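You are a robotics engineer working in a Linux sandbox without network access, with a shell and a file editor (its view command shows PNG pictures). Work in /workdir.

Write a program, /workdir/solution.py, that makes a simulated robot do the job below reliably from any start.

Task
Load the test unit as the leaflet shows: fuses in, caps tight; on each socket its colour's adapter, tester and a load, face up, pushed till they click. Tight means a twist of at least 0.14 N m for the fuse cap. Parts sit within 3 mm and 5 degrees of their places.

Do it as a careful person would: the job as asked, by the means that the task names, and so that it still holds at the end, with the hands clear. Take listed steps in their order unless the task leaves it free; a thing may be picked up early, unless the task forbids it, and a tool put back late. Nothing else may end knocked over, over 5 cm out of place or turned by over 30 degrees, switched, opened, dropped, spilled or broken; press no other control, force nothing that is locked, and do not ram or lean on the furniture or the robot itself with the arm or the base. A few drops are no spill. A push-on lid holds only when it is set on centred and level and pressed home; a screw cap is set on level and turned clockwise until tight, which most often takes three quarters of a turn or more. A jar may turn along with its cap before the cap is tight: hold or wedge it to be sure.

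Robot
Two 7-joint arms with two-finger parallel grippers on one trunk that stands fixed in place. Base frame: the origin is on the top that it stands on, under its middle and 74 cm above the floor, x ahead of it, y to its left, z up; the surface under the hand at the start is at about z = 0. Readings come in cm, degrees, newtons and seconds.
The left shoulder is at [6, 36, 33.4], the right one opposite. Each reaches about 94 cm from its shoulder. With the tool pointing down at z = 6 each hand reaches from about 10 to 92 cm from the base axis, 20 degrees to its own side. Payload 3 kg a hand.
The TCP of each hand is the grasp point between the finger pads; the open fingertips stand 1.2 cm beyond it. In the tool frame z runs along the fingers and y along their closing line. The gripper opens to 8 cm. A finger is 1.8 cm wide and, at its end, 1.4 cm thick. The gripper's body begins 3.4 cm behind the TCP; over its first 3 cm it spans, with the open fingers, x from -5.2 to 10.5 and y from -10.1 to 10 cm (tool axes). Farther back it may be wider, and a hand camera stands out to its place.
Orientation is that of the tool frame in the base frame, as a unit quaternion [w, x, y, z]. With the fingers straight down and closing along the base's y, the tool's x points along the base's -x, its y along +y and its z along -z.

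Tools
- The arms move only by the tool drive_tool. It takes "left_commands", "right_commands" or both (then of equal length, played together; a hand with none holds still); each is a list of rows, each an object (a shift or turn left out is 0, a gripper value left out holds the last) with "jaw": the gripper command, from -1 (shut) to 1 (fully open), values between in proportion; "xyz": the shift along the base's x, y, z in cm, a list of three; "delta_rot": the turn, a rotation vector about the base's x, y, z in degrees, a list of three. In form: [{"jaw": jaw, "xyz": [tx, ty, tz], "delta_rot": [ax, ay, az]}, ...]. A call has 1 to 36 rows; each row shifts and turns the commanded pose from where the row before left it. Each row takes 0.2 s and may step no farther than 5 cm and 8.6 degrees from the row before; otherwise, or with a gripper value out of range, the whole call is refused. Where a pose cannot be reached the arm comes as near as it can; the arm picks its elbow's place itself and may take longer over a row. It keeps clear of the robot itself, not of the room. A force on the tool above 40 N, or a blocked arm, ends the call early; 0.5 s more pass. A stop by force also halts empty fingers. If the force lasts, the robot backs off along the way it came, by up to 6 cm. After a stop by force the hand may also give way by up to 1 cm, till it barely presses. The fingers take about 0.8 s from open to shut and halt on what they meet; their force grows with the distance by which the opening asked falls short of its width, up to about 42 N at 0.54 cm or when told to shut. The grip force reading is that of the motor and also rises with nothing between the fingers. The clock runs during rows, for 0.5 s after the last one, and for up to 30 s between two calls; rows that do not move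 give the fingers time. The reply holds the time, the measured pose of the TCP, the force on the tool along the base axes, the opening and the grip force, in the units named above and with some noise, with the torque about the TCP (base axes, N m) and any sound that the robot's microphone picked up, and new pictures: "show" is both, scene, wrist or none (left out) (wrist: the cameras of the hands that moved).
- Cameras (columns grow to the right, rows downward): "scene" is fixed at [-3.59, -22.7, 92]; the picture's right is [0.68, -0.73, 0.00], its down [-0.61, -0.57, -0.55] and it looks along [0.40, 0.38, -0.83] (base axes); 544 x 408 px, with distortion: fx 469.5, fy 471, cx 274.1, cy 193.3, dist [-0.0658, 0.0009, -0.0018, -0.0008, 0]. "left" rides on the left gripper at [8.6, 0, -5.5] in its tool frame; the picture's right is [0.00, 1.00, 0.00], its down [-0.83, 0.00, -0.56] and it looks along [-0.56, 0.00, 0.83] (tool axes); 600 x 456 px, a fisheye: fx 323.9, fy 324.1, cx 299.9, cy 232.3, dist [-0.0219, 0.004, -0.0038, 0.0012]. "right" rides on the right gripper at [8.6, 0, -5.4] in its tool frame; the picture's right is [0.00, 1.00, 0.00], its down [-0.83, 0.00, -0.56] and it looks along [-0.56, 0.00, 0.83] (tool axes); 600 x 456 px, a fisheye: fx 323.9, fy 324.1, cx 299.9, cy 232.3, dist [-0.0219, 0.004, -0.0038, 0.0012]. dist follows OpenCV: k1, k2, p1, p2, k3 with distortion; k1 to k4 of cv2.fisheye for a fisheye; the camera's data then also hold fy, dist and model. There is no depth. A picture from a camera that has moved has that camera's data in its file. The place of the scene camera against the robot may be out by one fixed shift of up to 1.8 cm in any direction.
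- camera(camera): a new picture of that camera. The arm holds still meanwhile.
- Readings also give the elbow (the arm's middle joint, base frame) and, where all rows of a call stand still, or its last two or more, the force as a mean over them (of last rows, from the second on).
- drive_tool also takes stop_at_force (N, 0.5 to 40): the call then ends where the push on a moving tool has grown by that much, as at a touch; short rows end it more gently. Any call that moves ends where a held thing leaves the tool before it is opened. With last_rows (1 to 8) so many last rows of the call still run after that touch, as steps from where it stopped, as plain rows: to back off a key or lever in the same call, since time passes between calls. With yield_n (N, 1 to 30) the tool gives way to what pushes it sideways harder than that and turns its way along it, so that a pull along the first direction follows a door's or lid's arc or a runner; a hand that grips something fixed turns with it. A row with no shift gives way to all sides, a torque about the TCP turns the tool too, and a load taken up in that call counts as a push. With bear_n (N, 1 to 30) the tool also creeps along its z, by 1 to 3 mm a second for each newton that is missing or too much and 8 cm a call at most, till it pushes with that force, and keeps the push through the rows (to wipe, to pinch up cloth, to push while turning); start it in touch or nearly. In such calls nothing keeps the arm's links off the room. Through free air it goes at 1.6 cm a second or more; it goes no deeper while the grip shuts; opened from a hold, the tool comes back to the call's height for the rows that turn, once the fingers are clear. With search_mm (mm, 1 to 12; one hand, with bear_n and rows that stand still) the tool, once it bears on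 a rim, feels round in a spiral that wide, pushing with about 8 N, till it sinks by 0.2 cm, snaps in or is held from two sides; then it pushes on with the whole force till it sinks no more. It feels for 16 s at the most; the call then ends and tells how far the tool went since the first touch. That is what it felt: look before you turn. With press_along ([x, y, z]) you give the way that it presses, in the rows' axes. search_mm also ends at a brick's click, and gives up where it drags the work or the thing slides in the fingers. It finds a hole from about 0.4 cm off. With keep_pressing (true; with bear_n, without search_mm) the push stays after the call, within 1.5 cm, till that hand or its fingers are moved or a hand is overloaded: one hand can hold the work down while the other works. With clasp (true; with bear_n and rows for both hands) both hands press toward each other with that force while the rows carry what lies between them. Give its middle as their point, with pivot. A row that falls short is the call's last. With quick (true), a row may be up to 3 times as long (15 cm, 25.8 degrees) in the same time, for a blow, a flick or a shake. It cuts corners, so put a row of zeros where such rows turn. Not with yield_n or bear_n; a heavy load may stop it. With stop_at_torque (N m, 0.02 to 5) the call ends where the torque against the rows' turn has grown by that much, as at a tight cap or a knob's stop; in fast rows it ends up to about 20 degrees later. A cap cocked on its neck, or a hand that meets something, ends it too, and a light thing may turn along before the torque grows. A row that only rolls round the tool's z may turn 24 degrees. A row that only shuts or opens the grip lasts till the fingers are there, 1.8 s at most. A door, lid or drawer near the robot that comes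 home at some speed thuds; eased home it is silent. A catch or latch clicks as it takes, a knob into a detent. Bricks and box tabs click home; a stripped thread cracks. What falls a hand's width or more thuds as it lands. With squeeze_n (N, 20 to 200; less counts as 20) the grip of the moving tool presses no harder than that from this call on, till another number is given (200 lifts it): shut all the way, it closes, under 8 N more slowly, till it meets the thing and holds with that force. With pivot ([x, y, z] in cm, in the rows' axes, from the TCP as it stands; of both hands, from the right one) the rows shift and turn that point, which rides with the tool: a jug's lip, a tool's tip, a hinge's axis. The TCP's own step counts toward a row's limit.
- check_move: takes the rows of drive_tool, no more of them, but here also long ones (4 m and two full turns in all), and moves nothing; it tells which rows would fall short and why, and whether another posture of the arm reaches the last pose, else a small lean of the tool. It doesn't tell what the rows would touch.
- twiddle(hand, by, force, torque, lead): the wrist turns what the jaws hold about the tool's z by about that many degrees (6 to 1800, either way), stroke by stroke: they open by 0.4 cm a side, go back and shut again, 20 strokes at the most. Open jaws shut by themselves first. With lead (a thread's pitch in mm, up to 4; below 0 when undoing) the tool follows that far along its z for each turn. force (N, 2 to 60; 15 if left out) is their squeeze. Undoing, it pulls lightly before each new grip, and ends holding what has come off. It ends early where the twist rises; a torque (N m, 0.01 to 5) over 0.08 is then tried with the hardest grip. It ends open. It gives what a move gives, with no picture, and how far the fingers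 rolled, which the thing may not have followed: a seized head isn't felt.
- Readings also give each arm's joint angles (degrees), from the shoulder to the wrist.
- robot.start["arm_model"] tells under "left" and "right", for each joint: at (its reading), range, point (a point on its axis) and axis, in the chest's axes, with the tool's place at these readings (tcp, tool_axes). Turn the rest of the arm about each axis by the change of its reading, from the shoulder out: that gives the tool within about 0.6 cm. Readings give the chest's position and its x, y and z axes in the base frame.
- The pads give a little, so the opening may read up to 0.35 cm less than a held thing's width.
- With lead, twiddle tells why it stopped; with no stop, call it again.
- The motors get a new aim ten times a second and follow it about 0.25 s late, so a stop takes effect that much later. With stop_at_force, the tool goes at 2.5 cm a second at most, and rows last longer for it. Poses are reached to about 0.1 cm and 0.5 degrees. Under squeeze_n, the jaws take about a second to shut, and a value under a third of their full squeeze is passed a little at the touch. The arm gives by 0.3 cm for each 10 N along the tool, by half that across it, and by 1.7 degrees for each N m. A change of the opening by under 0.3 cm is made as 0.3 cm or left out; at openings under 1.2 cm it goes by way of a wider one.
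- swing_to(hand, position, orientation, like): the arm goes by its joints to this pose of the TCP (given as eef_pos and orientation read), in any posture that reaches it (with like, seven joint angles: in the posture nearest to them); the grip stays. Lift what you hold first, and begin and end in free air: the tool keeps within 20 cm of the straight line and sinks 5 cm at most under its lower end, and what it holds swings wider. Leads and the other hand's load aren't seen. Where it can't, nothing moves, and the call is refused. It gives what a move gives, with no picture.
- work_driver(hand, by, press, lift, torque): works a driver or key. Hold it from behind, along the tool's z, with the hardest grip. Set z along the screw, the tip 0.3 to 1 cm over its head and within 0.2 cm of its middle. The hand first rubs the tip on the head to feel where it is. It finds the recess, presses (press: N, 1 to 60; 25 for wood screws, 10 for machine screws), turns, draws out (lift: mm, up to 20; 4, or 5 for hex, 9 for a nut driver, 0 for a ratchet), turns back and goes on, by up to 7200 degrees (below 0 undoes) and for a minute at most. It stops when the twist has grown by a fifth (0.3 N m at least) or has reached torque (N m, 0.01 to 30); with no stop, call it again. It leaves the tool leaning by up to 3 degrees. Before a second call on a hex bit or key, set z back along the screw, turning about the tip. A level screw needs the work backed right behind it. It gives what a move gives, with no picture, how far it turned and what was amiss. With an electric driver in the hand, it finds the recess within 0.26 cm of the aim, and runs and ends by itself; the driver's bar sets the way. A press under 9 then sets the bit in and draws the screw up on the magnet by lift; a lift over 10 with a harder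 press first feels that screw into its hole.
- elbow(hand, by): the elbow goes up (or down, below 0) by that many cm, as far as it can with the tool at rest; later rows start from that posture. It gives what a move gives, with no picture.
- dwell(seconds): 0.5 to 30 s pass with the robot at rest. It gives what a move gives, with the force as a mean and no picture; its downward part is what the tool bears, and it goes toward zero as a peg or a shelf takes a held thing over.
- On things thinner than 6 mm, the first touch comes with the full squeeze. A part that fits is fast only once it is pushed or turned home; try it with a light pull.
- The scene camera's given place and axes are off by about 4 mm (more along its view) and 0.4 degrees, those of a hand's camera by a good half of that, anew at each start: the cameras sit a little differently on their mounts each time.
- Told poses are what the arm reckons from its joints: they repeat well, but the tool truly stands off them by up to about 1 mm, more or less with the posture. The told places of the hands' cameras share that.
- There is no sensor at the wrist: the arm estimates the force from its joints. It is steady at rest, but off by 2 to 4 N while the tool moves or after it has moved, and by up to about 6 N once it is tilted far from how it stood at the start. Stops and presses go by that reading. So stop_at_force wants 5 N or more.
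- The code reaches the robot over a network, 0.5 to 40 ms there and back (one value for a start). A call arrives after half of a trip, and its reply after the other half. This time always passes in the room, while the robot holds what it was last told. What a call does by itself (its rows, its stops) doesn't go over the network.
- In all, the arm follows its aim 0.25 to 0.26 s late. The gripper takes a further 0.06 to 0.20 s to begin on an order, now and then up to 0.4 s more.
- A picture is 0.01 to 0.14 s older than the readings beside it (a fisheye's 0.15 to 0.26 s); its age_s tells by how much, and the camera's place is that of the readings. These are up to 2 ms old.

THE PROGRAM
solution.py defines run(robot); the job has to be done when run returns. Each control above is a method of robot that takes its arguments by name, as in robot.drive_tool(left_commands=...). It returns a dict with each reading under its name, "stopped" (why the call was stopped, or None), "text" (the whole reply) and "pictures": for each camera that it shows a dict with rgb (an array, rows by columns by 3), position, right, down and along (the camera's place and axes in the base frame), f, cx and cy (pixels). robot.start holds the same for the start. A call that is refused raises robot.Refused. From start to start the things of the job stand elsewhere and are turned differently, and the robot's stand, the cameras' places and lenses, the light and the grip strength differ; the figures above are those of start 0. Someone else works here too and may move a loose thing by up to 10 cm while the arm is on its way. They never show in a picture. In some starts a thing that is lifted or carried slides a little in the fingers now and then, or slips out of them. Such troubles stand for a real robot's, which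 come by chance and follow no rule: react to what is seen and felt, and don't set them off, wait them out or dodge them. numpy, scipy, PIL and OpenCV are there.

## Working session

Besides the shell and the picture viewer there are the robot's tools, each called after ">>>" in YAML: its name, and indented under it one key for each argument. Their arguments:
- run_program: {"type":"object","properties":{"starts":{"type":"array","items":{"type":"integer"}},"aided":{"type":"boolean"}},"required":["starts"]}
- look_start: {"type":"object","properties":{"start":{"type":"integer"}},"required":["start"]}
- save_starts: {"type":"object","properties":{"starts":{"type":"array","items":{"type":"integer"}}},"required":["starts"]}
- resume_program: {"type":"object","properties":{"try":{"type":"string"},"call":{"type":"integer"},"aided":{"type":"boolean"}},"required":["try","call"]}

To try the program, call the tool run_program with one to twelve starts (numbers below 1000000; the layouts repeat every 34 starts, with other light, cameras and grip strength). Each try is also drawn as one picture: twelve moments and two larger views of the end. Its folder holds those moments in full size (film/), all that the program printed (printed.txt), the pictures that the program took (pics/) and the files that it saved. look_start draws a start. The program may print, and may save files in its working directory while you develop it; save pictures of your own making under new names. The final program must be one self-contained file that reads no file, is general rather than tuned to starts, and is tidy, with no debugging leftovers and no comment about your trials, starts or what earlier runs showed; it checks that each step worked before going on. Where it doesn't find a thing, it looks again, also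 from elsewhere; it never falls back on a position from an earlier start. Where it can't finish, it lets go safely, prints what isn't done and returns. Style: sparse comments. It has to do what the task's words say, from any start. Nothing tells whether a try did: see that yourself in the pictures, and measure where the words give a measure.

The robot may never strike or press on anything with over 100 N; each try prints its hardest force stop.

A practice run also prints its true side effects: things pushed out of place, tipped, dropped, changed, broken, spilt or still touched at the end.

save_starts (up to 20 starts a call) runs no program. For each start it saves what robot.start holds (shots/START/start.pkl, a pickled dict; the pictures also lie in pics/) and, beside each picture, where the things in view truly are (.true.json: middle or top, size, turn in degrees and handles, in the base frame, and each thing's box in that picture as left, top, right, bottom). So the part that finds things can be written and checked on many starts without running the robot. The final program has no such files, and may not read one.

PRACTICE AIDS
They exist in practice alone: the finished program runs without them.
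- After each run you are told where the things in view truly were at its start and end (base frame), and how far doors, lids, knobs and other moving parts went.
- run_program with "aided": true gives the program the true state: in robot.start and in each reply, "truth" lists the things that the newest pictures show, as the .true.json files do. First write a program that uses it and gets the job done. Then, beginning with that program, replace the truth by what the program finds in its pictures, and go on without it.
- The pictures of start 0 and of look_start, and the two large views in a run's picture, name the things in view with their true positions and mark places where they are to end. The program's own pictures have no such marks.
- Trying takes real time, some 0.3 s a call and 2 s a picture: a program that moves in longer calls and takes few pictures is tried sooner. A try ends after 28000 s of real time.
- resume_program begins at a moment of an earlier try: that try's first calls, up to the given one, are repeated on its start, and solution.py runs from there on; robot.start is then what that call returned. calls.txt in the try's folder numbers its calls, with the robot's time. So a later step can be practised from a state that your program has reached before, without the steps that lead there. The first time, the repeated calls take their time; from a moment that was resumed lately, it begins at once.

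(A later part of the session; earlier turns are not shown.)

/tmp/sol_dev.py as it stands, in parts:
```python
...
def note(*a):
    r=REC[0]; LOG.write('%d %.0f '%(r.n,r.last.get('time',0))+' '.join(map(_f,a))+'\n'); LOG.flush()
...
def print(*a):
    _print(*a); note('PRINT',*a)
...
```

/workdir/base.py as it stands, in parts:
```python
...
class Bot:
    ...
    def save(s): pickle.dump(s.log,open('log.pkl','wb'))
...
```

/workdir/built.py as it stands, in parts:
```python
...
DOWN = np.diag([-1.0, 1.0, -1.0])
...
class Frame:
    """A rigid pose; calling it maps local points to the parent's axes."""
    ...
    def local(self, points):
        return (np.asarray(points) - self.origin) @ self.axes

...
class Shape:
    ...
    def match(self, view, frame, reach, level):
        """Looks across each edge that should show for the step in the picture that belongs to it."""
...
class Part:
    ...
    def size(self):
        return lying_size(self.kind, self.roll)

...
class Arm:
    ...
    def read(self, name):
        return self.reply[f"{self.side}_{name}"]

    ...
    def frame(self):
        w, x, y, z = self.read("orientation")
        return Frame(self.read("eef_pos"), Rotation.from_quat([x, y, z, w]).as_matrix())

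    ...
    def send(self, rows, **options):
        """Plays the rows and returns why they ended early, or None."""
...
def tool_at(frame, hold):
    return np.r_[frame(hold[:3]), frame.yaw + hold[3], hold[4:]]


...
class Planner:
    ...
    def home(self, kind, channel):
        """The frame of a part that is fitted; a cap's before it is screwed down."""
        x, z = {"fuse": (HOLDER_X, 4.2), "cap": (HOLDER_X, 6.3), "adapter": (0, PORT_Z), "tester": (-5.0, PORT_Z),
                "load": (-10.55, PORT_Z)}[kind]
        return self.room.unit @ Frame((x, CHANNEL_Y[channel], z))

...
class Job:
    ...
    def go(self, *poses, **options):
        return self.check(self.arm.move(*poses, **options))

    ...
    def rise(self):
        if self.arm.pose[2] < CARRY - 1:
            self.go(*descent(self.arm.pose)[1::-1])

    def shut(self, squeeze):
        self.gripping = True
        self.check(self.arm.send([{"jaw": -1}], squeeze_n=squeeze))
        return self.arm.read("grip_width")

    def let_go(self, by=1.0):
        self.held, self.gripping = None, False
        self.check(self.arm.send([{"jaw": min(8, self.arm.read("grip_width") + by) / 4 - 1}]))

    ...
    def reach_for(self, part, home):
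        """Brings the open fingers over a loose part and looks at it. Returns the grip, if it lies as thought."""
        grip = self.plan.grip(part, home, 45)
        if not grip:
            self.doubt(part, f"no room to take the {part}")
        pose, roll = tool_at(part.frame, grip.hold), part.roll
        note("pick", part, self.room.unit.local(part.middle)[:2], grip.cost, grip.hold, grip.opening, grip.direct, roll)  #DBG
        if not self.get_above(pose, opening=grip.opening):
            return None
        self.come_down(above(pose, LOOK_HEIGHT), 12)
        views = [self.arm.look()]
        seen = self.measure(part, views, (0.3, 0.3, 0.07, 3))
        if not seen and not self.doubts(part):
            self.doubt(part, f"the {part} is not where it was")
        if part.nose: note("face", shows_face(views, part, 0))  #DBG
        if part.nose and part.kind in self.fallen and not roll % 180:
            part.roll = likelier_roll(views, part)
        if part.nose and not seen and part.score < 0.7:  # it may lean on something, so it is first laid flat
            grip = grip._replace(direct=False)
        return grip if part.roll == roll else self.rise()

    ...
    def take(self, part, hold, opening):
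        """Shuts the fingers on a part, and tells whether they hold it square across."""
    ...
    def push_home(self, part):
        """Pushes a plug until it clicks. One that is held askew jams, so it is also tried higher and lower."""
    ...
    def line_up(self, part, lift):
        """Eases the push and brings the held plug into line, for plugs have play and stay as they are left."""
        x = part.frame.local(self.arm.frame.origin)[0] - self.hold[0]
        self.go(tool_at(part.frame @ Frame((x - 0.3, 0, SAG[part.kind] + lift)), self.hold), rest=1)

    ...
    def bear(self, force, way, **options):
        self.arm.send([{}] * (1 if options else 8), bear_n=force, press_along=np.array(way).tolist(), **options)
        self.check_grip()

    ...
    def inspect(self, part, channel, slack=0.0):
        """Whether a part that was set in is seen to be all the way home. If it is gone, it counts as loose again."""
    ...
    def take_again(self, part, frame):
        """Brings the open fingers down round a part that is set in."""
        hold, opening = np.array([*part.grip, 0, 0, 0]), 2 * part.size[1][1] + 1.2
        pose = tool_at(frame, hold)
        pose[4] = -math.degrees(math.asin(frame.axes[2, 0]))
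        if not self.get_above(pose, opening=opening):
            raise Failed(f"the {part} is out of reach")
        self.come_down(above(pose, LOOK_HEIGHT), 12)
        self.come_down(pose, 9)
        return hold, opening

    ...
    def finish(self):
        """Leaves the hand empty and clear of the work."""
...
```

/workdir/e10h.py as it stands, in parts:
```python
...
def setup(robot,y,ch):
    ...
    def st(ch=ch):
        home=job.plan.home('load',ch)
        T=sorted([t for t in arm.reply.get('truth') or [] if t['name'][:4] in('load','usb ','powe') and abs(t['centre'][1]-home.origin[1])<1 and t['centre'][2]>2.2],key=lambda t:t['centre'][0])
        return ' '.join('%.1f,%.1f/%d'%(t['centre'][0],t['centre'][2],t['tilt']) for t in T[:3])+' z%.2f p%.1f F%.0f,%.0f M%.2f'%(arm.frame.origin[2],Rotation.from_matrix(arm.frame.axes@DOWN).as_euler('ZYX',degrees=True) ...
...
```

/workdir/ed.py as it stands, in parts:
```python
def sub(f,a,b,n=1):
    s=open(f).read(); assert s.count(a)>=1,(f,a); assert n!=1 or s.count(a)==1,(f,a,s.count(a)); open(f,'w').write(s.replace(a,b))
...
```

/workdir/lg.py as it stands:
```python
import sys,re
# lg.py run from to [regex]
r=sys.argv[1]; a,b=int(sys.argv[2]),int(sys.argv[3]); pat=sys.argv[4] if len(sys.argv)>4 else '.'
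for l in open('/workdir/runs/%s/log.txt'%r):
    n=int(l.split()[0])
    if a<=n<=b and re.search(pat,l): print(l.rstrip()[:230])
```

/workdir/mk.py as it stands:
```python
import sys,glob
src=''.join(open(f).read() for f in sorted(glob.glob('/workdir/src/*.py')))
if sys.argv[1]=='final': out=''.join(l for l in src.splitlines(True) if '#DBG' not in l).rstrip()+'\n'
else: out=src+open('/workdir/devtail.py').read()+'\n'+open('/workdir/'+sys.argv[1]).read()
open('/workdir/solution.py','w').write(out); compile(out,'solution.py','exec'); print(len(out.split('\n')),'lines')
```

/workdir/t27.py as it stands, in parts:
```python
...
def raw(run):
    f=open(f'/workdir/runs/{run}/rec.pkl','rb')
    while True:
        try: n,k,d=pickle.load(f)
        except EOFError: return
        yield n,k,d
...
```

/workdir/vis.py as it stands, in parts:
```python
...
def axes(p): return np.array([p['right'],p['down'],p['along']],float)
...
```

```bash
cd /workdir; ls runs/047_start63 ; cat t68.py; cat t27.py; python3 lg.py 047_start63 0 5000 'load' | head -60
```

```text
calls.txt
film
film.png
log.txt
pics
printed.txt
rec.pkl
solution.py
from t27 import *
import os
def chain(run,a,b,y):
    for i,(n,k,d) in enumerate(raw(run)):
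        if a<=i<=b and 'time' in d:
            T=sorted([t for t in d.get('truth') or [] if t['name'][:4] in('load','usb ','powe') and abs(t['centre'][1]-y)<1 and t['centre'][2]>2.5],key=lambda t:t['centre'][0])
            h=[s for s in('left','right') if s+'_commands' in k]; h=h[0] if h else None
            print(i,[(t['centre'],t['tilt'],t['yaw']) for t in T], h and (d[h+'_eef_pos'],d[h+'_wrist_force'],d[h+'_moment'],d[h+'_grip_width']))
if __name__=='__main__':
    chain('043_start81',888,897,8.8); chain('043_start78',853,861,8.8)
from ld import *
import pickle
def raw(run):
    f=open(f'/workdir/runs/{run}/rec.pkl','rb')
    while True:
        try: n,k,d=pickle.load(f)
        except EOFError: return
        yield n,k,d
def yaw(d,h):
    w,x,y,z=d[h+'_orientation']; return Rotation.from_matrix(Rotation.from_quat([x,y,z,w]).as_matrix()@DOWN).as_euler('ZYX',degrees=True)[0]
if __name__=='__main__':
  for run in sys.argv[1:]:
    last=None; line=[]; cur=None; tot=0
    for i,(n,k,d) in enumerate(raw(run)):
        if n=='drive_tool' and 'stop_at_torque' in k:
            h='left' if 'left_commands' in k else 'right'; p=np.array(d[h+'_eef_pos'])
            def cap(d):
                T=[t for t in d.get('truth',[]) if t['name']=='fuse cap' and np.linalg.norm(np.subtract(t['centre'],p)[:2])<1]
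                return T[0] if T else None
            a,b=cap(last),cap(d)
            if cur!=round(p[1]/3): print(' '.join(line),'TOT',tot); line=['%s y%.0f:'%(run,p[1])]; cur=round(p[1]/3); tot=0
            dc=wrap(a['yaw']-b['yaw']) if a and b else np.nan; tot+=dc
            line.append('%.0f/%.0f%s%.2f'%(wrap(yaw(last,h)-yaw(d,h)),dc,'!' if d['stopped'] else ':',d[h+'_moment'][2]-last[h+'_moment'][2]))
            if i<200 and b and len(line)==2: print(b)
        if 'time' in d: last=d
    print(' '.join(line),'TOT',tot)
115 173 stock 16 {}  load 0.67 [-22. -24.]
545 784 away load
545 784 pick load [-8.27 -10.1] 0.97 [-2.4 0 0.5 0 0 0] 4.30 True 0
556 815 put load [-30.27 16] 29.96
779 1132 pick load [-21.63 -24.08] 1.69 [-2.4 0 0.7 0 35 0] 4.30 True 0
795 1156 probe load [0 0] [0.46 0.04 -0] None
796 1158 at load [-0.16 -0.04 -0.18] snap
803 1164 seen load 0.87 -0.14 3.16
803 1164 pick load [-32 15] 1.30 [-2.4 0 0.51 0 8 0] 4.30 True 0
820 1187 probe load [0 0] [0.51 0.03 -0.03] None
821 1189 at load [-0.12 -0.05 -0.19] snap
829 1197 seen load 0.72 -0.15 3.11
829 1197 pick load [-9.87 -27.87] 7.30 [-1.4 0 0.5 -90 0 0] 6.70 False 0
839 1215 put load [-6 -24] -0.04
843 1221 pick load [-8 -24] 1.89 [-2.4 0 0.59 0 15 0] 4.30 True 0
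859 1242 probe load [0 0] [0.17 -0.1 -0.09] None
861 1244 probe load [0 0.14] [0.26 -0.01 0.04] None
863 1247 probe load [0.12 0.07] [0.26 0.13 -0.02] None
865 1250 probe load [0.12 -0.07] [0.52 0.15 -0.07] None
866 1252 at load [-0.07 0.02 -0.26] snap
873 1258 seen load 0.96 -0.18 3.13
873 1258 pick load [12.16 -32.4] 8.40 [-1.4 0 0.5 -75 0 0] 7.30 False 0
883 1276 put load [-6 -24] -0.04
887 1282 pick load [-8 -24] 1.89 [-2.4 0 0.59 0 15 0] 4.30 True 0
892 1291 PRINT blue channel, load: the load is not where it was
912 1311 stock 1 {}  load 0.89 [ -8. -24.]
912 1311 pick load [-7.85 -23.85] 2.65 [-2.4 0 0.7 0 35 0] 4.30 True 0
928 1343 probe load [0 0] [0.51 0.01 -0.01] None
929 1345 at load [-0.09 0.06 -0.15] snap
936 1351 seen load 0.91 -0.15 3.05
937 1353 PRINT The test unit is loaded.
```

```bash
cd /workdir; cat > t83.py <<'E'
from t27 import *
import glob,re,os
for run in sorted(glob.glob('runs/047_*')):
    run=os.path.basename(run)
    R=list(raw(run)) if 0 else [(n,k,{a:b for a,b in d.items() if a!='pictures'}) for n,k,d in raw(run)]
    L=open(f'runs/{run}/log.txt').read().split('\n')
    for j,l in enumerate(L):
        if re.match(r'\d+ \d+ at load.*snap',l):
            i=int(l.split()[0]); n,k,d=R[i]; h='left' if 'left_commands' in k else 'right'
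            y=d[h+'_eef_pos'][1]
            def ch(d):
                T=sorted([t for t in d.get('truth') or [] if t['name'][:4] in('load','usb ','powe') and abs(t['centre'][1]-y)<1 and t['centre'][2]>2.5],key=lambda t:t['centre'][0])
                return ' '.join('%.1f/%d'%(t['centre'][2],t['tilt']) for t in T)
            w,x,yy,z=d[h+'_orientation']; p=Rotation.from_matrix(Rotation.from_quat([x,yy,z,w]).as_matrix()@DOWN).as_euler('ZYX',degrees=True)[1]
            seen=next((m for m in L[j:j+8] if 'seen load' in m),'')
            s=int(seen.split()[0]) if seen else i+5
            last=next(R[q][2] for q in range(s,0,-1) if R[q][2].get('truth'))
            e=R[i+1][2]; pr=R[i-1][2]
            print(run[-3:],h[0],'y%.0f p%.0f j3 %.0f'%(y,p,d[h+'_joint angles'][2]),'z %.2f %.2f %.2f'%(pr[h+'_eef_pos'][2],d[h+'_eef_pos'][2],e[h+'_eef_pos'][2]),'Fz %.0f %.0f %.0f'%(d[h+'_wrist_force'][2],e[h+'_wrist_force'][2],R[i+2][2][h+'_wrist_force'][2]),'Fx %.0f %.0f'%(d[h+'_wrist_force'][0],e[h+'_wrist_force'][0]),'|',ch(d),'|',ch(e),'|',ch(last),'|',' '.join(seen.split()[4:]))
E
python3 t83.py
```

```text
100 l y31 p16 j3 -21 z 3.82 3.75 3.97 Fz 3 -2 -1 Fx -25 -14 | 3.0/89 3.1/91 3.2/91 | 3.3/90 3.2/89 3.2/90 | 3.1/91 3.1/91 3.2/90 | 0.86 -0.22 3.05
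100 l y9 p-15 j3 -48 z 3.80 3.81 3.90 Fz 2 -2 1 Fx -22 -14 | 3.2/90 | 3.3/90 | 3.1/91 | 0.88 -0.23 3.00
100 l y24 p16 j3 -24 z 3.79 3.75 3.99 Fz 4 -3 1 Fx -26 -14 | 3.1/91 3.2/90 | 3.2/89 3.2/90 | 3.1/91 3.2/90 | 0.81 -0.26 3.01
100 l y16 p0 j3 -4 z 3.57 3.53 3.80 Fz 4 -3 -0 Fx -25 -13 | 3.0/90 3.1/92 3.2/91 | 3.3/90 3.2/89 3.2/90 | 3.1/91 3.1/91 3.2/90 | 0.90 -0.22 3.03
101 r y-9 p0 j3 11 z 3.66 3.56 3.75 Fz 4 -2 2 Fx -22 -13 | 3.1/91 3.2/90 | 3.2/90 3.2/90 | 3.2/90 3.2/90 | 0.85 -0.24 3.11
101 r y-16 p1 j3 6 z 3.66 3.63 3.81 Fz 3 -3 1 Fx -25 -13 | 3.0/90 3.1/91 3.2/90 | 3.2/90 3.2/90 3.2/90 | 3.1/91 3.1/91 3.2/90 | 0.84 -0.27 3.08
101 r y-31 p26 j3 21 z 3.85 3.78 4.01 Fz 4 -2 1 Fx -23 -14 | 3.1/89 | 3.3/90 | 3.1/91 | 0.91 -0.15 3.08
101 r y-24 p16 j3 4 z 3.72 3.64 3.88 Fz 6 0 2 Fx -24 -12 | 3.0/89 3.1/92 3.2/90 | 3.3/90 3.2/90 3.2/90 | 3.1/90 3.2/90 3.2/90 | 0.86 -0.13 3.11
t63 r y-9 p35 j3 18 z 3.88 3.71 4.05 Fz 3 -2 -1 Fx -24 -14 | 2.9/91 3.1/92 3.2/90 | 3.2/90 3.2/90 3.2/90 | 3.1/90 3.2/90 3.2/90 | 0.87 -0.14 3.16
t63 r y-16 p9 j3 -15 z 3.71 3.58 3.87 Fz 2 -3 -0 Fx -24 -14 | 3.0/91 3.1/91 3.2/90 | 3.3/90 3.2/89 3.2/90 | 3.1/91 3.1/91 3.2/90 | 0.72 -0.15 3.11
t63 r y-24 p16 j3 7 z 3.72 3.55 3.90 Fz 2 -3 -1 Fx -25 -15 | 2.9/91 3.0/92 3.2/90 | 3.2/90 3.2/90 3.2/90 | 3.1/90 3.2/90 3.2/90 | 0.96 -0.18 3.13
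t63 r y-31 p36 j3 2 z 3.90 3.77 4.05 Fz 2 -2 -0 Fx -24 -16 |  |  |  | 0.91 -0.15 3.05
t64 r y-9 p0 j3 3 z 3.87 3.78 3.87 Fz -1 -3 -2 Fx -23 -16 | 3.2/90 3.2/90 3.2/90 | 3.2/90 3.2/90 3.2/90 | 3.1/90 3.2/90 3.2/90 | 0.81 -0.18 3.14
t64 r y-16 p0 j3 3 z 3.65 3.63 3.84 Fz 1 -4 -2 Fx -25 -14 | 3.0/90 3.1/91 3.2/90 | 3.2/90 3.2/90 3.2/90 | 3.1/90 3.2/90 3.2/90 | 0.82 -0.22 3.18
t64 r y-24 p16 j3 10 z 4.19 4.10 4.33 Fz 2 -4 -2 Fx -27 -14 | 3.1/92 3.2/90 | 3.2/90 3.2/90 | 3.2/90 3.2/90 | 0.79 -0.20 3.25
t64 r y-31 p16 j3 -11 z 3.79 3.71 3.94 Fz 2 -5 -2 Fx -26 -14 | 3.1/89 | 3.3/89 | 3.1/91 | 0.92 -0.22 3.07
t83 r y-9 p1 j3 10 z 3.65 3.55 3.77 Fz 4 -4 -0 Fx -25 -13 | 3.1/91 3.2/90 | 3.3/89 3.2/90 | 3.1/91 3.2/90 | 0.79 -0.28 2.91 OFF
t83 r y-16 p36 j3 2 z 3.85 3.81 3.94 Fz 4 -2 0 Fx -23 -15 | 3.1/89 3.1/91 3.2/90 | 3.2/90 3.2/90 3.2/90 | 3.2/90 3.2/90 3.2/90 | 0.74 -0.31 3.15
t83 r y-24 p16 j3 18 z 3.71 3.64 3.88 Fz 5 -2 1 Fx -25 -15 | 3.0/89 3.1/91 3.2/90 | 3.3/90 3.2/89 3.2/90 | 3.1/91 3.1/91 3.2/90 | 0.88 -0.20 3.00
t83 r y-31 p16 j3 -14 z 3.67 3.61 3.91 Fz 6 -2 0 Fx -25 -15 | 3.0/89 | 3.3/89 | 3.1/91 | 0.94 -0.19 2.97
t85 r y-9 p1 j3 -12 z 3.62 3.57 3.79 Fz -0 -3 -1 Fx -22 -12 | 3.0/91 3.1/91 3.2/90 | 3.2/90 3.2/90 3.2/90 | 3.1/91 3.1/90 3.2/90 | 0.84 -0.27 3.07
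t85 r y-16 p0 j3 8 z 3.71 3.62 3.78 Fz -2 -6 -3 Fx -21 -11 | 3.1/91 3.2/90 | 3.2/90 3.2/90 | 3.1/91 3.2/90 | 0.82 -0.33 3.04
t85 r y-24 p16 j3 16 z 3.72 3.54 3.90 Fz 1 -4 -2 Fx -24 -15 | 2.9/91 3.1/92 3.2/90 | 3.3/90 3.2/90 3.2/90 | 3.0/91 3.1/91 3.2/90 | 0.91 -0.16 2.99
t85 r y-31 p16 j3 -8 z 3.72 3.62 3.93 Fz 1 -4 -2 Fx -25 -15 | 3.0/90 3.2/90 | 3.3/90 3.2/90 | 3.1/91 | 0.75 -0.09 3.06
t89 l y41 p16 j3 -24 z 3.73 3.64 3.95 Fz 4 -4 -3 Fx -24 -15 | 2.9/89 3.0/92 3.2/91 | 3.2/90 3.2/90 3.2/90 | 3.1/90 3.1/91 3.2/90 | 0.82 -0.21 3.10
t89 l y34 p16 j3 -35 z 3.75 3.69 3.94 Fz 1 -6 -2 Fx -24 -14 | 3.0/90 3.0/92 3.2/91 | 3.3/90 3.2/89 3.2/90 | 3.1/91 3.1/91 3.2/90 | 0.68 -0.22 3.01
t89 l y26 p26 j3 8 z 3.80 3.71 4.01 Fz 2 -4 -3 Fx -24 -15 | 3.0/93 3.2/90 | 3.2/90 3.2/90 | 3.1/91 3.2/90 | 0.82 -0.23 3.10
t89 l y19 p8 j3 12 z 3.62 3.58 3.80 Fz 1 -4 -3 Fx -22 -14 | 3.0/90 | 3.2/90 | 3.1/90 | 0.88 -0.17 3.08
t91 l y31 p16 j3 1 z 3.71 3.68 4.02 Fz 4 -0 1 Fx -20 -11 | 3.0/93 3.2/91 | 3.2/90 3.2/90 | 3.2/90 3.2/90 | 0.70 -0.20 3.15
t91 l y24 p16 j3 -6 z 3.77 3.66 3.91 Fz 4 -2 1 Fx -25 -15 | 3.0/90 3.1/92 3.2/90 | 3.2/90 3.2/90 3.2/90 | 3.1/91 3.2/90 3.2/90 | 0.71 -0.24 3.16
t91 l y16 p26 j3 -1 z 3.82 3.72 3.99 Fz 5 1 2 Fx -24 -14 | 2.9/90 3.0/93 3.2/90 | 3.2/90 3.2/90 3.2/90 | 3.1/90 3.2/90 3.2/90 | 0.83 -0.20 3.19
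t91 l y9 p-15 j3 -49 z 4.15 4.15 4.33 Fz 4 -1 0 Fx -24 -14 | 3.1/90 | 3.2/90 | 3.1/90 | 0.96 -0.25 3.15
t93 l y31 p16 j3 -14 z 3.86 3.77 3.95 Fz 3 -2 -1 Fx -23 -16 | 3.1/91 3.2/90 | 3.2/90 3.2/90 | 3.1/91 3.2/90 | 0.84 -0.17 3.01
t93 l y24 p16 j3 -9 z 3.84 3.75 3.94 Fz 4 -2 1 Fx -25 -14 | 3.1/89 3.1/91 3.2/90 | 3.3/90 3.2/89 3.2/90 | 3.1/90 3.1/91 3.2/90 | 0.74 -0.19 3.08
t93 l y9 p0 j3 -0 z 4.10 4.04 4.28 Fz 4 -1 -0 Fx -26 -14 | 3.0/90 | 3.2/90 | 3.1/91 | 0.98 -0.23 3.06
t93 l y16 p0 j3 -3 z 3.63 3.57 3.78 Fz 3 -2 0 Fx -22 -14 | 3.0/90 3.1/91 3.2/90 | 3.2/90 3.2/90 3.2/90 | 3.1/90 3.2/90 3.2/90 | 0.89 -0.25 3.11
t96 l y31 p16 j3 -6 z 3.65 3.56 3.87 Fz 5 -1 0 Fx -23 -16 | 2.9/90 3.0/92 3.2/91 | 3.2/90 3.2/90 3.2/90 | 3.1/90 3.2/90 3.2/90 | 0.84 -0.25 3.11
t96 l y24 p16 j3 7 z 3.69 3.60 3.90 Fz 4 -1 1 Fx -25 -14 | 3.0/92 3.2/90 | 3.2/89 3.2/90 | 3.1/91 3.2/90 | 0.80 -0.28 3.08
t96 l y16 p0 j3 -0 z 3.62 3.46 3.81 Fz 4 -3 -2 Fx -24 -13 | 3.0/90 3.0/92 3.2/91 | 3.3/90 3.3/89 3.2/90 | 3.0/91 3.1/91 3.2/90 | 0.91 -0.13 2.97
t96 l y9 p16 j3 12 z 3.73 3.66 3.87 Fz 2 -3 0 Fx -24 -15 | 3.1/90 | 3.3/90 | 3.1/91 | 0.92 -0.12 3.07
t97 r y-9 p0 j3 -9 z 3.64 3.56 3.87 Fz 4 -1 0 Fx -25 -15 | 3.0/89 3.0/92 3.2/91 | 3.3/89 3.2/90 3.2/90 | 3.1/91 3.2/91 3.2/90 | 0.81 -0.16 3.10
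t97 r y-24 p16 j3 -2 z 3.79 3.61 3.90 Fz 4 -2 -0 Fx -26 -13 | 2.9/89 3.0/93 3.2/90 | 3.2/90 3.2/90 3.2/90 | 3.1/91 3.1/91 3.2/90 | 0.87 -0.14 3.13
t97 r y-31 p16 j3 12 z 3.78 3.70 3.88 Fz 4 -2 -0 Fx -24 -19 | 3.0/90 | 3.2/90 | 3.2/90 | 0.96 -0.17 3.28
t97 r y-16 p26 j3 8 z 3.79 3.71 3.98 Fz 3 -1 0 Fx -24 -14 | 3.0/92 3.2/90 | 3.2/90 3.2/90 | 3.1/90 3.2/90 | 0.79 -0.16 3.20
t98 r y-9 p0 j3 6 z 3.67 3.53 3.79 Fz 0 -6 -3 Fx -25 -12 | 3.0/90 3.1/91 3.2/90 | 3.3/90 3.2/89 3.2/90 | 3.1/91 3.1/91 3.2/90 | 0.83 -0.18 3.00
t98 r y-16 p1 j3 2 z 3.66 3.56 3.79 Fz 1 -6 -1 Fx -24 -12 | 3.0/91 3.1/91 3.2/90 | 3.2/90 3.2/90 3.2/90 | 3.2/90 3.2/90 3.2/90 | 0.83 -0.21 3.11
t98 r y-24 p16 j3 10 z 3.70 3.58 3.83 Fz 1 -3 -1 Fx -25 -16 | 3.1/92 3.2/90 | 3.2/90 3.2/90 | 3.2/90 3.2/90 | 0.89 -0.19 3.07
t98 r y-31 p16 j3 9 z 3.78 3.67 3.91 Fz 1 -3 -2 Fx -24 -15 | 3.0/90 3.2/90 | 3.2/90 3.2/90 | 3.2/90 | 0.97 -0.19 3.12
```

```bash
cd /workdir; sed -n 1,135p src/d_parts.py
```

```text
# Plugs lie along x with the origin in the front face; fuses and caps stand along z on their origin.
# size: the body as low and high corner. nose: the plug's length. grip: the TCP in the part's axes.
Kind = collections.namedtuple("Kind", "size nose grip")
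KINDS = {
    "fuse": Kind(((-0.5, -0.5, 0), (0.5, 0.5, 3.8)), 0, (0, 0, 3.4)),
    "cap": Kind(((-1.4, -1.4, 0), (1.4, 1.4, 2.8)), 0, (0, 0, 2.4)),
    "adapter": Kind(((-5.0, -2.2, -1.4), (0, 2.2, 1.4)), 1.6, (-3.3, 0, 0.5)),
    "tester": Kind(((-5.5, -1.2, -0.8), (0, 1.2, 0.8)), 1.2, (-3.5, 0, 0.6)),
    "load": Kind(((-4.0, -1.4, -1.0), (0, 1.4, 1.0)), 1.2, (-2.4, 0, 0.5)),
}
ROLLS = {"fuse": (0, -90), "cap": (0,), "adapter": (0, 90, 180), "tester": (0, 90, 180), "load": (0, 90, 180)}
PLAIN = {"adapter": 0.0095, "tester": 0.013, "load": 0.027}  # the most detail that a plug's back shows


@functools.cache
def part_shape(kind, colour, lying):
    shape, rear = Shape(), (-1, 0, 0)
    if kind == "fuse" and lying:
        shape.prism(circle(0.48), 2, 0.92, 2.88, "pale", ("border", "border"))
        shape.prism(circle(0.48), 2, 0, 0.92, "any", ("solid", None))
        return shape.prism(circle(0.48), 2, 2.88, 3.8, "any", (None, "solid"))
    if kind == "fuse":
        return shape.prism(circle(0.48), 2, 0, 3.75, "any")
    if kind == "cap":
        return shape.prism(circle(1.41), 2, 0, 2.7, "dark")
    if kind == "adapter":
        section = rounded(2.155, 1.385, 0.42)
        shape.prism(section, 0, -3.73, 0, colour, ("border", "solid"))
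        shape.prism(section, 0, -4.93, -3.73, "any", ("solid", None))
        return shape.mark((-4.93, -0.64, -0.16), (-4.93, 0.64, 0.25), rear, "dark")
    if kind == "tester":
        shape.prism(rounded(1.166, 0.765, 0.16), 0, -5.5, 0, colour)
        shape.mark((-4.34, -0.83, 0.765), (-0.96, 0.83, 0.765), (0, 0, 1), colour, -1)
        return shape.mark((-5.5, -0.63, -0.18), (-5.5, 0.63, 0.23), rear, colour, -1)
    return shape.prism(rounded(1.384, 0.975, 0), 0, -4.07, 0, "gold")


def lying_size(kind, roll):
    return tuple((x, z, y) if roll % 180 else (x, y, z) for x, y, z in KINDS[kind].size)


def skin(low, high, spacing):
    points = grid(*[np.linspace(a, b, int((b - a) / spacing) + 2) for a, b in zip(low, high)]).reshape(-1, 3)
    return points[((points == low) | (points == high)).any(1)]


def box_distance(points, frame, low, high, radius=0.0):
    """The signed distance to a box whose upright edges are rounded."""
    x, y, z = (abs(frame.local(points) - np.add(low, high) / 2) - np.subtract(high, low) / 2 + (radius, radius, 0)).T
    side = np.hypot(x.clip(0), y.clip(0)) + np.maximum(x, y).clip(None, 0) - radius
    return np.hypot(side.clip(0), z.clip(0)) + np.maximum(side, z).clip(None, 0)


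class Part:
    """A part in a level frame. One that has tumbled is rolled about that frame's x axis."""

    def __init__(self, kind, colour, frame, roll=0):
        self.kind, self.colour, self.frame, self.roll = kind, colour, frame, roll
        self.score, self.clicked, self.slides = 0.0, False, 0
        _, self.nose, self.grip = KINDS[kind]

    @property
    def upright(self):
        """Whether it stands on its round end, so that its yaw doesn't matter."""
        return not (self.nose or self.roll)

    @property
    def size(self):
        return lying_size(self.kind, self.roll)

    @property
    def shape(self):
        return part_shape(self.kind, self.colour, self.roll != 0).turned(turn("x", self.roll))

    @property
    def centre(self):
        return np.mean(self.size, 0)

    @property
    def middle(self):
        return self.frame(self.centre)

    @property
    def points(self):
        """Points on its surface, in its own axes."""
        return skin(self.size[0], np.add(self.size[1], (self.nose, 0, 0)), 0.8)

    def distance(self, points):
        if not self.nose:
            return box_distance(points, self.frame, *self.size, self.size[1][0])
        half = self.size[1][1] / 2
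        return np.minimum(box_distance(points, self.frame, *self.size),
                          box_distance(points, self.frame, (0, -half, -0.3), (self.nose, half, 0.3)))

    def settled(self, yaw):
        """Puts the part on the table or on a sheet that lies there; an upright one gets the given yaw."""
        x, y, z = self.frame.origin
        floor = -self.size[0][2]
        self.frame = Frame.flat(x, y, np.clip(z, floor, floor + 0.2), yaw if self.upright else self.frame.yaw)
        return self

    def __str__(self):
        return f"{self.colour or ''} {self.kind}".strip()


def block(length, width, gap, weight):
    """A stamp for a filled rectangle with nothing round it."""
    x, y = length / 2, width / 2
    rim = [(-x, x, y + gap, y + gap + 0.7), (-x, x, -y - gap - 0.7, -y - gap),
           (x + gap, x + gap + 0.7, -y, y), (-x - gap - 0.7, -x - gap, -y, y)]
    return [(1, 0.2 - x, x - 0.2, 0.2 - y, y - 0.2)] + [(-weight / 4, *box) for box in rim]


def blobs(views, kind, colour, roll, xs, ys, cell):
    """Per place on the table, how much it looks like the middle of a part, and at which yaw."""
    def layer(name, *heights):
        return np.min([plan_view(views, name, grid(xs, ys, [z])[:, :, 0]) for z in heights], 0)

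    _, width, height = np.ptp(lying_size(kind, roll), axis=0)
    if kind == "fuse" and roll:
        image, boxes = layer("speck", 0.6), block(0.9, 3.8, 0.5, 0.9)
    elif kind == "fuse":
        image, boxes = layer("speck", 0.5, 1.2, 2.6, 3.4) + layer("glint", 3.8), block(0.9, 0.9, 0.5, 0.9)
    elif kind == "cap":
        image, boxes = layer("dark", 0.6, 2.6), block(2.3, 2.3, 0.35, 0.9)
    elif kind == "adapter":
        image, boxes = layer(colour, height + 0.1), block(3.7, width - 0.1, 0.4, 1.6)
    elif kind == "tester":
        display = [] if roll else [(-0.6, -1.25, 1.25, -0.5, 0.5)]
        image, boxes = layer(colour, height), block(5.7, width + 0.2, 0.4, 1.2) + display
    else:
        image, boxes = layer("gold", height - 0.4), block(4.0, width, 0.4, 1.6)
    scores = np.array([cv2.filter2D(image, -1, stamp(boxes, yaw, cell))
                       for yaw in range(0, 180 if KINDS[kind].nose or roll else 1, 10)])
    return scores.max(0), 10 * scores.argmax(0)
```

```bash
cd /workdir; cat ed.py; cat runs/050_start109/log.txt | cut -c1-200 | head -30
```

```text
def sub(f,a,b,n=1):
    s=open(f).read(); assert s.count(a)>=1,(f,a); assert n!=1 or s.count(a)==1,(f,a,s.count(a)); open(f,'w').write(s.replace(a,b))
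def cut(f,a,b,new):
    s=open(f).read(); i=s.index(a); j=s.index(b,i); open(f,'w').write(s[:i]+new+s[j:])
H='src/a_head.py'; B='src/b_view.py'; C='src/c_shape.py'; D='src/d_parts.py'; E='src/e_room.py'; A='src/m_arm.py'; P='src/n_plan.py'; J='src/p_job.py'
20 1558 cal [45.23 -19.83 0] 0.03 0.63
22 1564 sight 1.00 [-0.01 -0.12 -0.01] -0.03
24 1566 sight 0.00 [0 0 0] 0.00
24 1566 seen load 0.94 -0.31 3.03 
24 1566 EXP start 32.8,3.0/91 37.7,3.1/91 43.3,3.2/90 z12.50 p20.1 F-1,0 M-0.40
27 1573 unreachable [31.94 -23.68 3.51 -0.12 -1.69 0]
27 1573 PRINT CRASH Failed('the load is out of reach') take_again:1540 < main:1703 < run:1680
27 1573 PRINT end t=1572.6 cpu=4 calls=27
```

```bash
cd /workdir; ls runs/050_start109/pics | tail; grep -h "sight 0\.[0-4]" runs/047_*/log.txt | wc -l; grep -h "sight" runs/047_*/log.txt | wc -l; for r in runs/047_*; do grep -A1 "sight 0\.[0-4]" $r/log.txt | cut -c1-80 | sed "s/^/$(basename $r) /" | grep -v -- '--$' ; done | head -60; grep -n "UNIT_MARKS" -A3 src/c_shape.py | head -8
```

```text
1162_right.json
1162_right.png
1164_right.json
1164_right.png
1166_right.json
1166_right.png
1168_right.json
1168_right.png
1170_right.json
1170_right.png
12
637
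047_start100 830 1160 sight 0.49 [-0.13 -0.02 0.01] -0.29
047_start100 830 1160 below 0.87 [-0.07 0.04 -0.01] -0.20
047_start101 755 1036 sight 0.34 [0.05 -0.13 0.04] -0.01
047_start101 755 1036 below 0.91 [-0 -0.12 0.02] 0.11
047_start101 779 1064 sight 0.48 [0.03 -0.03 0.07] -0.17
047_start101 779 1064 below 0.95 [-0.09 -0.06 0] 0.03
047_start64 771 1093 sight 0.49 [0.05 -0.01 0.07] 0.11
047_start64 771 1093 below 0.94 [-0.06 0.06 0.03] -0.03
047_start64 793 1118 sight 0.48 [0.1 -0 0.04] -0.10
047_start64 793 1118 below 0.93 [-0.11 0.05 0.03] 0.06
047_start83 687 951 sight 0.40 [-0.04 -0.03 -0.03] -0.16
047_start83 687 951 below 0.93 [-0.17 0.01 -0] 0.09
047_start93 879 1219 sight 0.41 [-0.12 0.04 -0.03] 0.00
047_start93 879 1219 below 0.95 [-0.04 0.08 0.02] -0.17
047_start96 808 1127 sight 0.49 [-0.1 -0.04 -0.01] -0.29
047_start96 808 1127 below 0.90 [-0.07 -0.05 0] 0.11
047_start97 704 989 sight 0.34 [0.07 -0 0.03] -0.07
047_start97 704 989 below 0.95 [0.07 -0.06 0.02] 0.06
047_start97 791 1113 sight 0.49 [0.08 -0.01 0.02] -0.12
047_start97 791 1113 below 0.94 [-0.05 -0.01 0.02] 0.09
047_start98 865 1203 sight 0.34 [-0.03 -0.05 -0.02] 0.12
047_start98 865 1203 below 0.96 [-0.09 -0.03 0.01] 0.26
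047_start98 977 1358 sight 0.46 [-0.01 0.05 -0.01] 0.11
047_start98 977 1358 below 0.94 [-0.13 -0.02 0.02] -0.17
113:    for channel, (x0, x1, half, z) in itertools.product(channels, UNIT_MARKS):
114-        y = CHANNEL_Y[channel]
115-        shape.mark((x0, y - half, z), (x1, y + half, z), (0, 0, 1), COLOURS[channel])
116-    return shape
```

```bash
cd /workdir; ls runs/050_start109/pics | grep png | tail -4; python3 -c "
from PIL import Image
import glob
f=sorted(glob.glob('runs/050_start109/pics/*right.png'),key=lambda s:int(s.split('/')[-1].split('_')[0]))[-2:]
im=Image.new('RGB',(1200,456))
for i,x in enumerate(f): im.paste(Image.open(x),(600*i,0))
im.save('v/g1.png')"; sed -n 1,95p src/c_shape.py
```

```text
1164_right.png
1166_right.png
1168_right.png
1170_right.png
# What is larger inside an outline than outside, as weights of red, green and blue; "any" has no sign.
SIGNALS = {"red": (1, -0.5, -0.5), "yellow": (0.5, 0.5, -1), "green": (-0.5, 1, -0.5), "blue": (-0.5, -0.5, 1),
           "gold": (0.7, 0.3, -1), "dark": (-0.33,) * 3, "pale": (0.33,) * 3, "any": (0.33,) * 3}


class Shape:
    """Points on a thing's edges. An edge shows when just one of the two faces beside it is turned to the camera."""

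    def __init__(self):
        self.samples, self.signless = np.zeros((0, 6, 3)), np.zeros(0, bool)

    def edge(self, a, b, faces, inside, signal, at=None):
        a, b = np.array(a, float), np.array(b, float)
        count = max(1, round(np.linalg.norm(b - a) / 0.3))
        at = np.linspace(0, 1, count + 2)[1:-1] if at is None else at
        rows = [(a + t * (b - a), unit_vector(b - a), *faces, inside, SIGNALS[signal]) for t in at]
        self.samples = np.concatenate([self.samples, rows])
        self.signless = np.r_[self.signless, [signal == "any"] * len(rows)]
        return self

    def mark(self, low, high, normal, signal, sign=1):
        """A flat rectangle on a face; with sign -1 the signal lies round it."""
        first = np.flatnonzero(np.equal(normal, 0))[0]
        corners = np.array([low, low, high, high], float)
        corners[1, first], corners[3, first] = high[first], low[first]
        for a, b in zip(corners, np.roll(corners, -1, 0)):
            middle = (a + b) / 2
            self.edge(a, b, (normal, (0, 0, 0)), middle + sign * (corners.mean(0) - middle), signal)
        return self

    def prism(self, section, axis, low, high, signal, ends=("solid", "solid")):
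        """A convex body along an axis. An end is solid, a border to another colour, or left out."""
        along, ring = np.eye(3)[axis], np.insert(section, axis, 0, 1)
        after = np.roll(ring, -1, 0)
        normals = unit_vector(np.cross(after - ring, along))
        normals *= np.sign((normals * ring).sum(1))[:, None]
        middle = along * (low + high) / 2
        for a, b, before, normal in zip(ring, after, np.roll(normals, 1, 0), normals):
            self.edge(a + low * along, a + high * along, (before, normal), middle, signal)
            for end, place, sign in zip(ends, (low, high), (-1, 1)):
                if end:
                    face, inside = (sign * along, middle) if end == "solid" else ((0, 0, 0), (a + b) / 2 + middle)
                    self.edge(a + place * along, b + place * along, (normal, face), inside, signal)
        return self

    def turned(self, axes):
        shape = copy.copy(self)
        shape.samples = np.concatenate([self.samples[:, :5] @ axes.T, self.samples[:, 5:]], 1)
        return shape

    def match(self, view, frame, reach, level):
        """Looks across each edge that should show for the step in the picture that belongs to it."""
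        points, tangents, first, second, inside, weights = np.moveaxis(self.samples, 1, 0)
        sight = frame.local((0, 0, 0)) - points
        pixels = view.lens(frame(points))
        shows = (((first * sight).sum(1) > 0) != ((second * sight).sum(1) > 0)) & view.sees(pixels, level)
        points, pixels, weights, signless = points[shows], pixels[shows], weights[shows], self.signless[shows]
        across = unit_vector(view.lens(frame(points + 0.01 * tangents[shows])) - pixels)[:, ::-1] * (1, -1)
        across *= np.where(((view.lens(frame(inside[shows])) - pixels) * across).sum(1) < 0, -1, 1)[:, None]
        offsets = np.arange(-reach - 1.5, reach + 1.6, 0.5)
        line = view.sample(view.rgb, pixels[:, None] + offsets[:, None] * across[:, None])
        signal, light = (line * weights[:, None]).sum(2), line.mean(2)
        step = signal[:, 4:] - signal[:, :-4]
        step[signless] = abs(step[signless])
        before, peak, after, offsets = step[:, :-2], step[:, 1:-1], step[:, 2:], offsets[3:-3]
        contrast = peak / (light[:, 3:-3] + 25) * ((peak >= before) & (peak > after))
        best = np.arange(len(points)), (np.sqrt(contrast.clip(0)) / (1 + (offsets / reach) ** 2)).argmax(1)
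        before, peak, after = before[best], peak[best], after[best]
        offset = offsets[best[1]] + 0.25 * (before - after) / np.minimum(before - 2 * peak + after, -1e-6)
        trust = ramp(contrast[best], 0.015, 0.06)
        return points, across, pixels + (offset * (trust > 0))[:, None] * across, trust


def fit(shape, views, place, spread, reaches=(6, 3, 2), level=2, start=None):
    """Fits a shape's edges to the views. place(step, view) is its frame in the camera's axes.

    Returns the step, which is expected to lie within the spread, and the share of edges that were found.
    """
    step, spread = np.zeros(len(spread)) if start is None else np.array(start, float), np.array(spread, float)
    for reach in reaches:
        found = [shape.match(view, place(step, view), reach, level) for view in views]
        trust = np.concatenate([match[3] for match in found])
        if len(trust) < 12:
            return step, 0.0

        def misses(step):
            return np.concatenate([((view.lens(place(step, view)(points)) - target) * across).sum(1)
                                   for view, (points, across, target, _) in zip(views, found)])

        miss = misses(step)
        slopes = np.transpose([(misses(step + 1e-3 * d) - miss) * 1e3 for d in np.diag(spread)])
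        change = np.zeros(len(step))
        for _ in range(5):
            weighted = slopes.T * trust / (1 + ((miss + slopes @ change) / (0.3 * reach)) ** 2) / 2
            change = -np.linalg.solve(weighted @ slopes + np.eye(len(step)), weighted @ miss + step / spread)
```

View /workdir/v/g1.png

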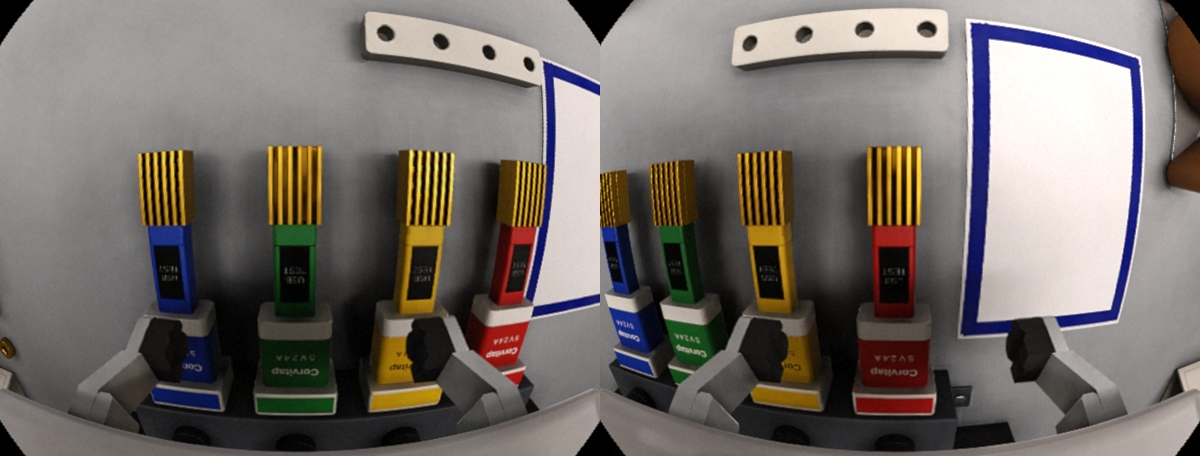

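```bash
cd /workdir; python3 - <<'E'
from ed import *
sub(J,"""        hold, opening = np.array([*part.grip, 0, 0, 0]), 2 * part.size[1][1] + 1.2
        pose = tool_at(frame, hold)
        pose[4] = -math.degrees(math.asin(frame.axes[2, 0]))
""","""        hold, opening = np.array([*part.grip, 0, part.lean, 0]), 2 * part.size[1][1] + 1.2
        pose = tool_at(frame, hold)
        pose[4] -= math.degrees(math.asin(frame.axes[2, 0]))
""")
sub(J,"""                    if part.nose:
                        self.push_home(part)
""","""                    if part.nose:
                        part.lean = self.hold[4]
                        self.push_home(part)
""")
sub(D,"self.score, self.clicked, self.slides = 0.0, False, 0","self.score, self.clicked, self.slides, self.lean = 0.0, False, 0, 0.0")
E
cp e10h.py e11.py; cat >> e11.py <<'E'
def main(robot):
    ch=2; job,arm,st=setup(robot,-20,ch); part=job.room.fitted['load',ch]; home=job.plan.home('load',ch); part.lean=15
    arm.send([{'jaw':-0.05}])
    for rep in range(2):
        job.inspect(part,ch); note('EXP start',st())
        job.take(part,*job.take_again(part,part.frame)); job.held,part.frame=None,home; note('EXP taken',job.hold,st())
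        job.bear(25,home.axes[:,0]); note('EXP push',st())
        job.line_up(part,0); note('EXP line',st())
        job.let_go(); note('EXP free',st())
        job.rise(); note('EXP up',st())
    hold,opening=job.take_again(part,home)
    for mode in ('fast','slow','eased'):
        for sag in (0.0,0.15,0.3,0.5):
            job.go(tool_at(home,hold)+(-.15,0,-0.1,0,0,0),rest=1); s=st()
            w=job.shut(200); job.hold=hold
            job.bear(25,home.axes[:,0])
            a=st(); x=home.local(arm.frame.origin)[0]-hold[0]
            job.go(tool_at(home@Frame((x-(0.65 if mode=='eased' else .3),0,sag)),hold),rest=1); b=st(); c=''
            if mode=='slow':
                arm.send([{'jaw':(w+0.05)/4-1}]); c=st()+' g%.0f w%.2f'%(arm.read('grasp_force'),arm.read('grip_width')-w)
            job.let_go(); note('EXP',mode,sag,s,'|',a,'|',b,'|',c,'|',st())
    job.finish()
E
python3 mk.py e11.py
```

```text
1722 lines
```

>>> resume_program:
  try: "048_start109"
  call: 1084
  aided: true

```text
start 109: the program ran to its end; ended at 1689 s after 117 calls; force stops 0; side effects: none; picture: runs/051_start109/film.png
truly, at the start (base frame, cm): cartridge fuse middle [47.7, 7.5, 1.9], turned 14.0 degrees; cartridge fuse middle [26.3, -31.8, 1.9], turned 138.0 degrees; cartridge fuse middle [43.6, -26.4, 1.9], turned 72.0 degrees; power adapter middle [38.8, 0.5, 1.6], turned -85.0 degrees; usb tester middle [20.1, -49.2, 0.8], turned -80.0 degrees; load resistor middle [22.0, -43.9, 1.0], turned -79.0 degrees; fuse cap middle [22.2, -37.4, 1.4], turned -33.0 degrees; power adapter middle [28.6, 0.0, 1.6], turned -94.0 degrees; usb tester middle [33.6, -27.8, 0.8], turned -78.0 degrees; load resistor middle [37.5, -52.6, 1.0], turned -109.0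 degrees; fuse cap middle [28.7, -52.4, 1.4], turned -69.0 degrees; power adapter middle [38.4, 7.0, 1.6], turned -87.0 degrees; usb tester middle [31.0, -42.9, 0.8], turned -76.0 degrees; load resistor middle [43.4, -41.2, 1.0], turned -75.0 degrees; fuse cap middle [54.2, 12.5, 1.4], turned -6.0 degrees; power adapter middle [29.5, 6.4, 1.6], turned -92.0 degrees
truly, at the end (base frame, cm): power adapter middle [43.3, -8.7, 3.2], turned -90.0 degrees; usb tester middle [37.7, -8.7, 3.2], turned -90.0 degrees; load resistor middle [32.7, -23.7, 2.3], turned -90.0 degrees; fuse cap middle [49.7, -31.2, 7.2], turned -49.0 degrees; power adapter middle [43.3, -16.2, 3.2], turned -90.0 degrees; usb tester middle [37.7, -16.2, 3.1], turned -90.0 degrees; load resistor middle [32.8, -8.7, 3.1], turned -90.0 degrees; fuse cap middle [49.7, -23.7, 7.2], turned -52.0 degrees; power adapter middle [43.3, -23.7, 3.1], turned -90.0 degrees; usb tester middle [37.6, -23.7, 2.8], turned -90.0 degrees; load resistor middle [32.8, -31.2, 3.1], turned -90.0 degrees; fuse cap middle [49.7, -8.7, 7.2], turned 53.0 degrees; power adapter middle [43.3, -31.2, 3.2], turned -90.0 degrees; usb tester middle [37.7, -31.2, 3.1], turned -90.0 degrees; load resistor middle [32.8, -16.2, 3.1], turned -90.0 degrees; fuse cap middle [49.7, -16.2, 7.2], turned -124.0 degrees
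end t=1688.5 cpu=5 calls=117
```

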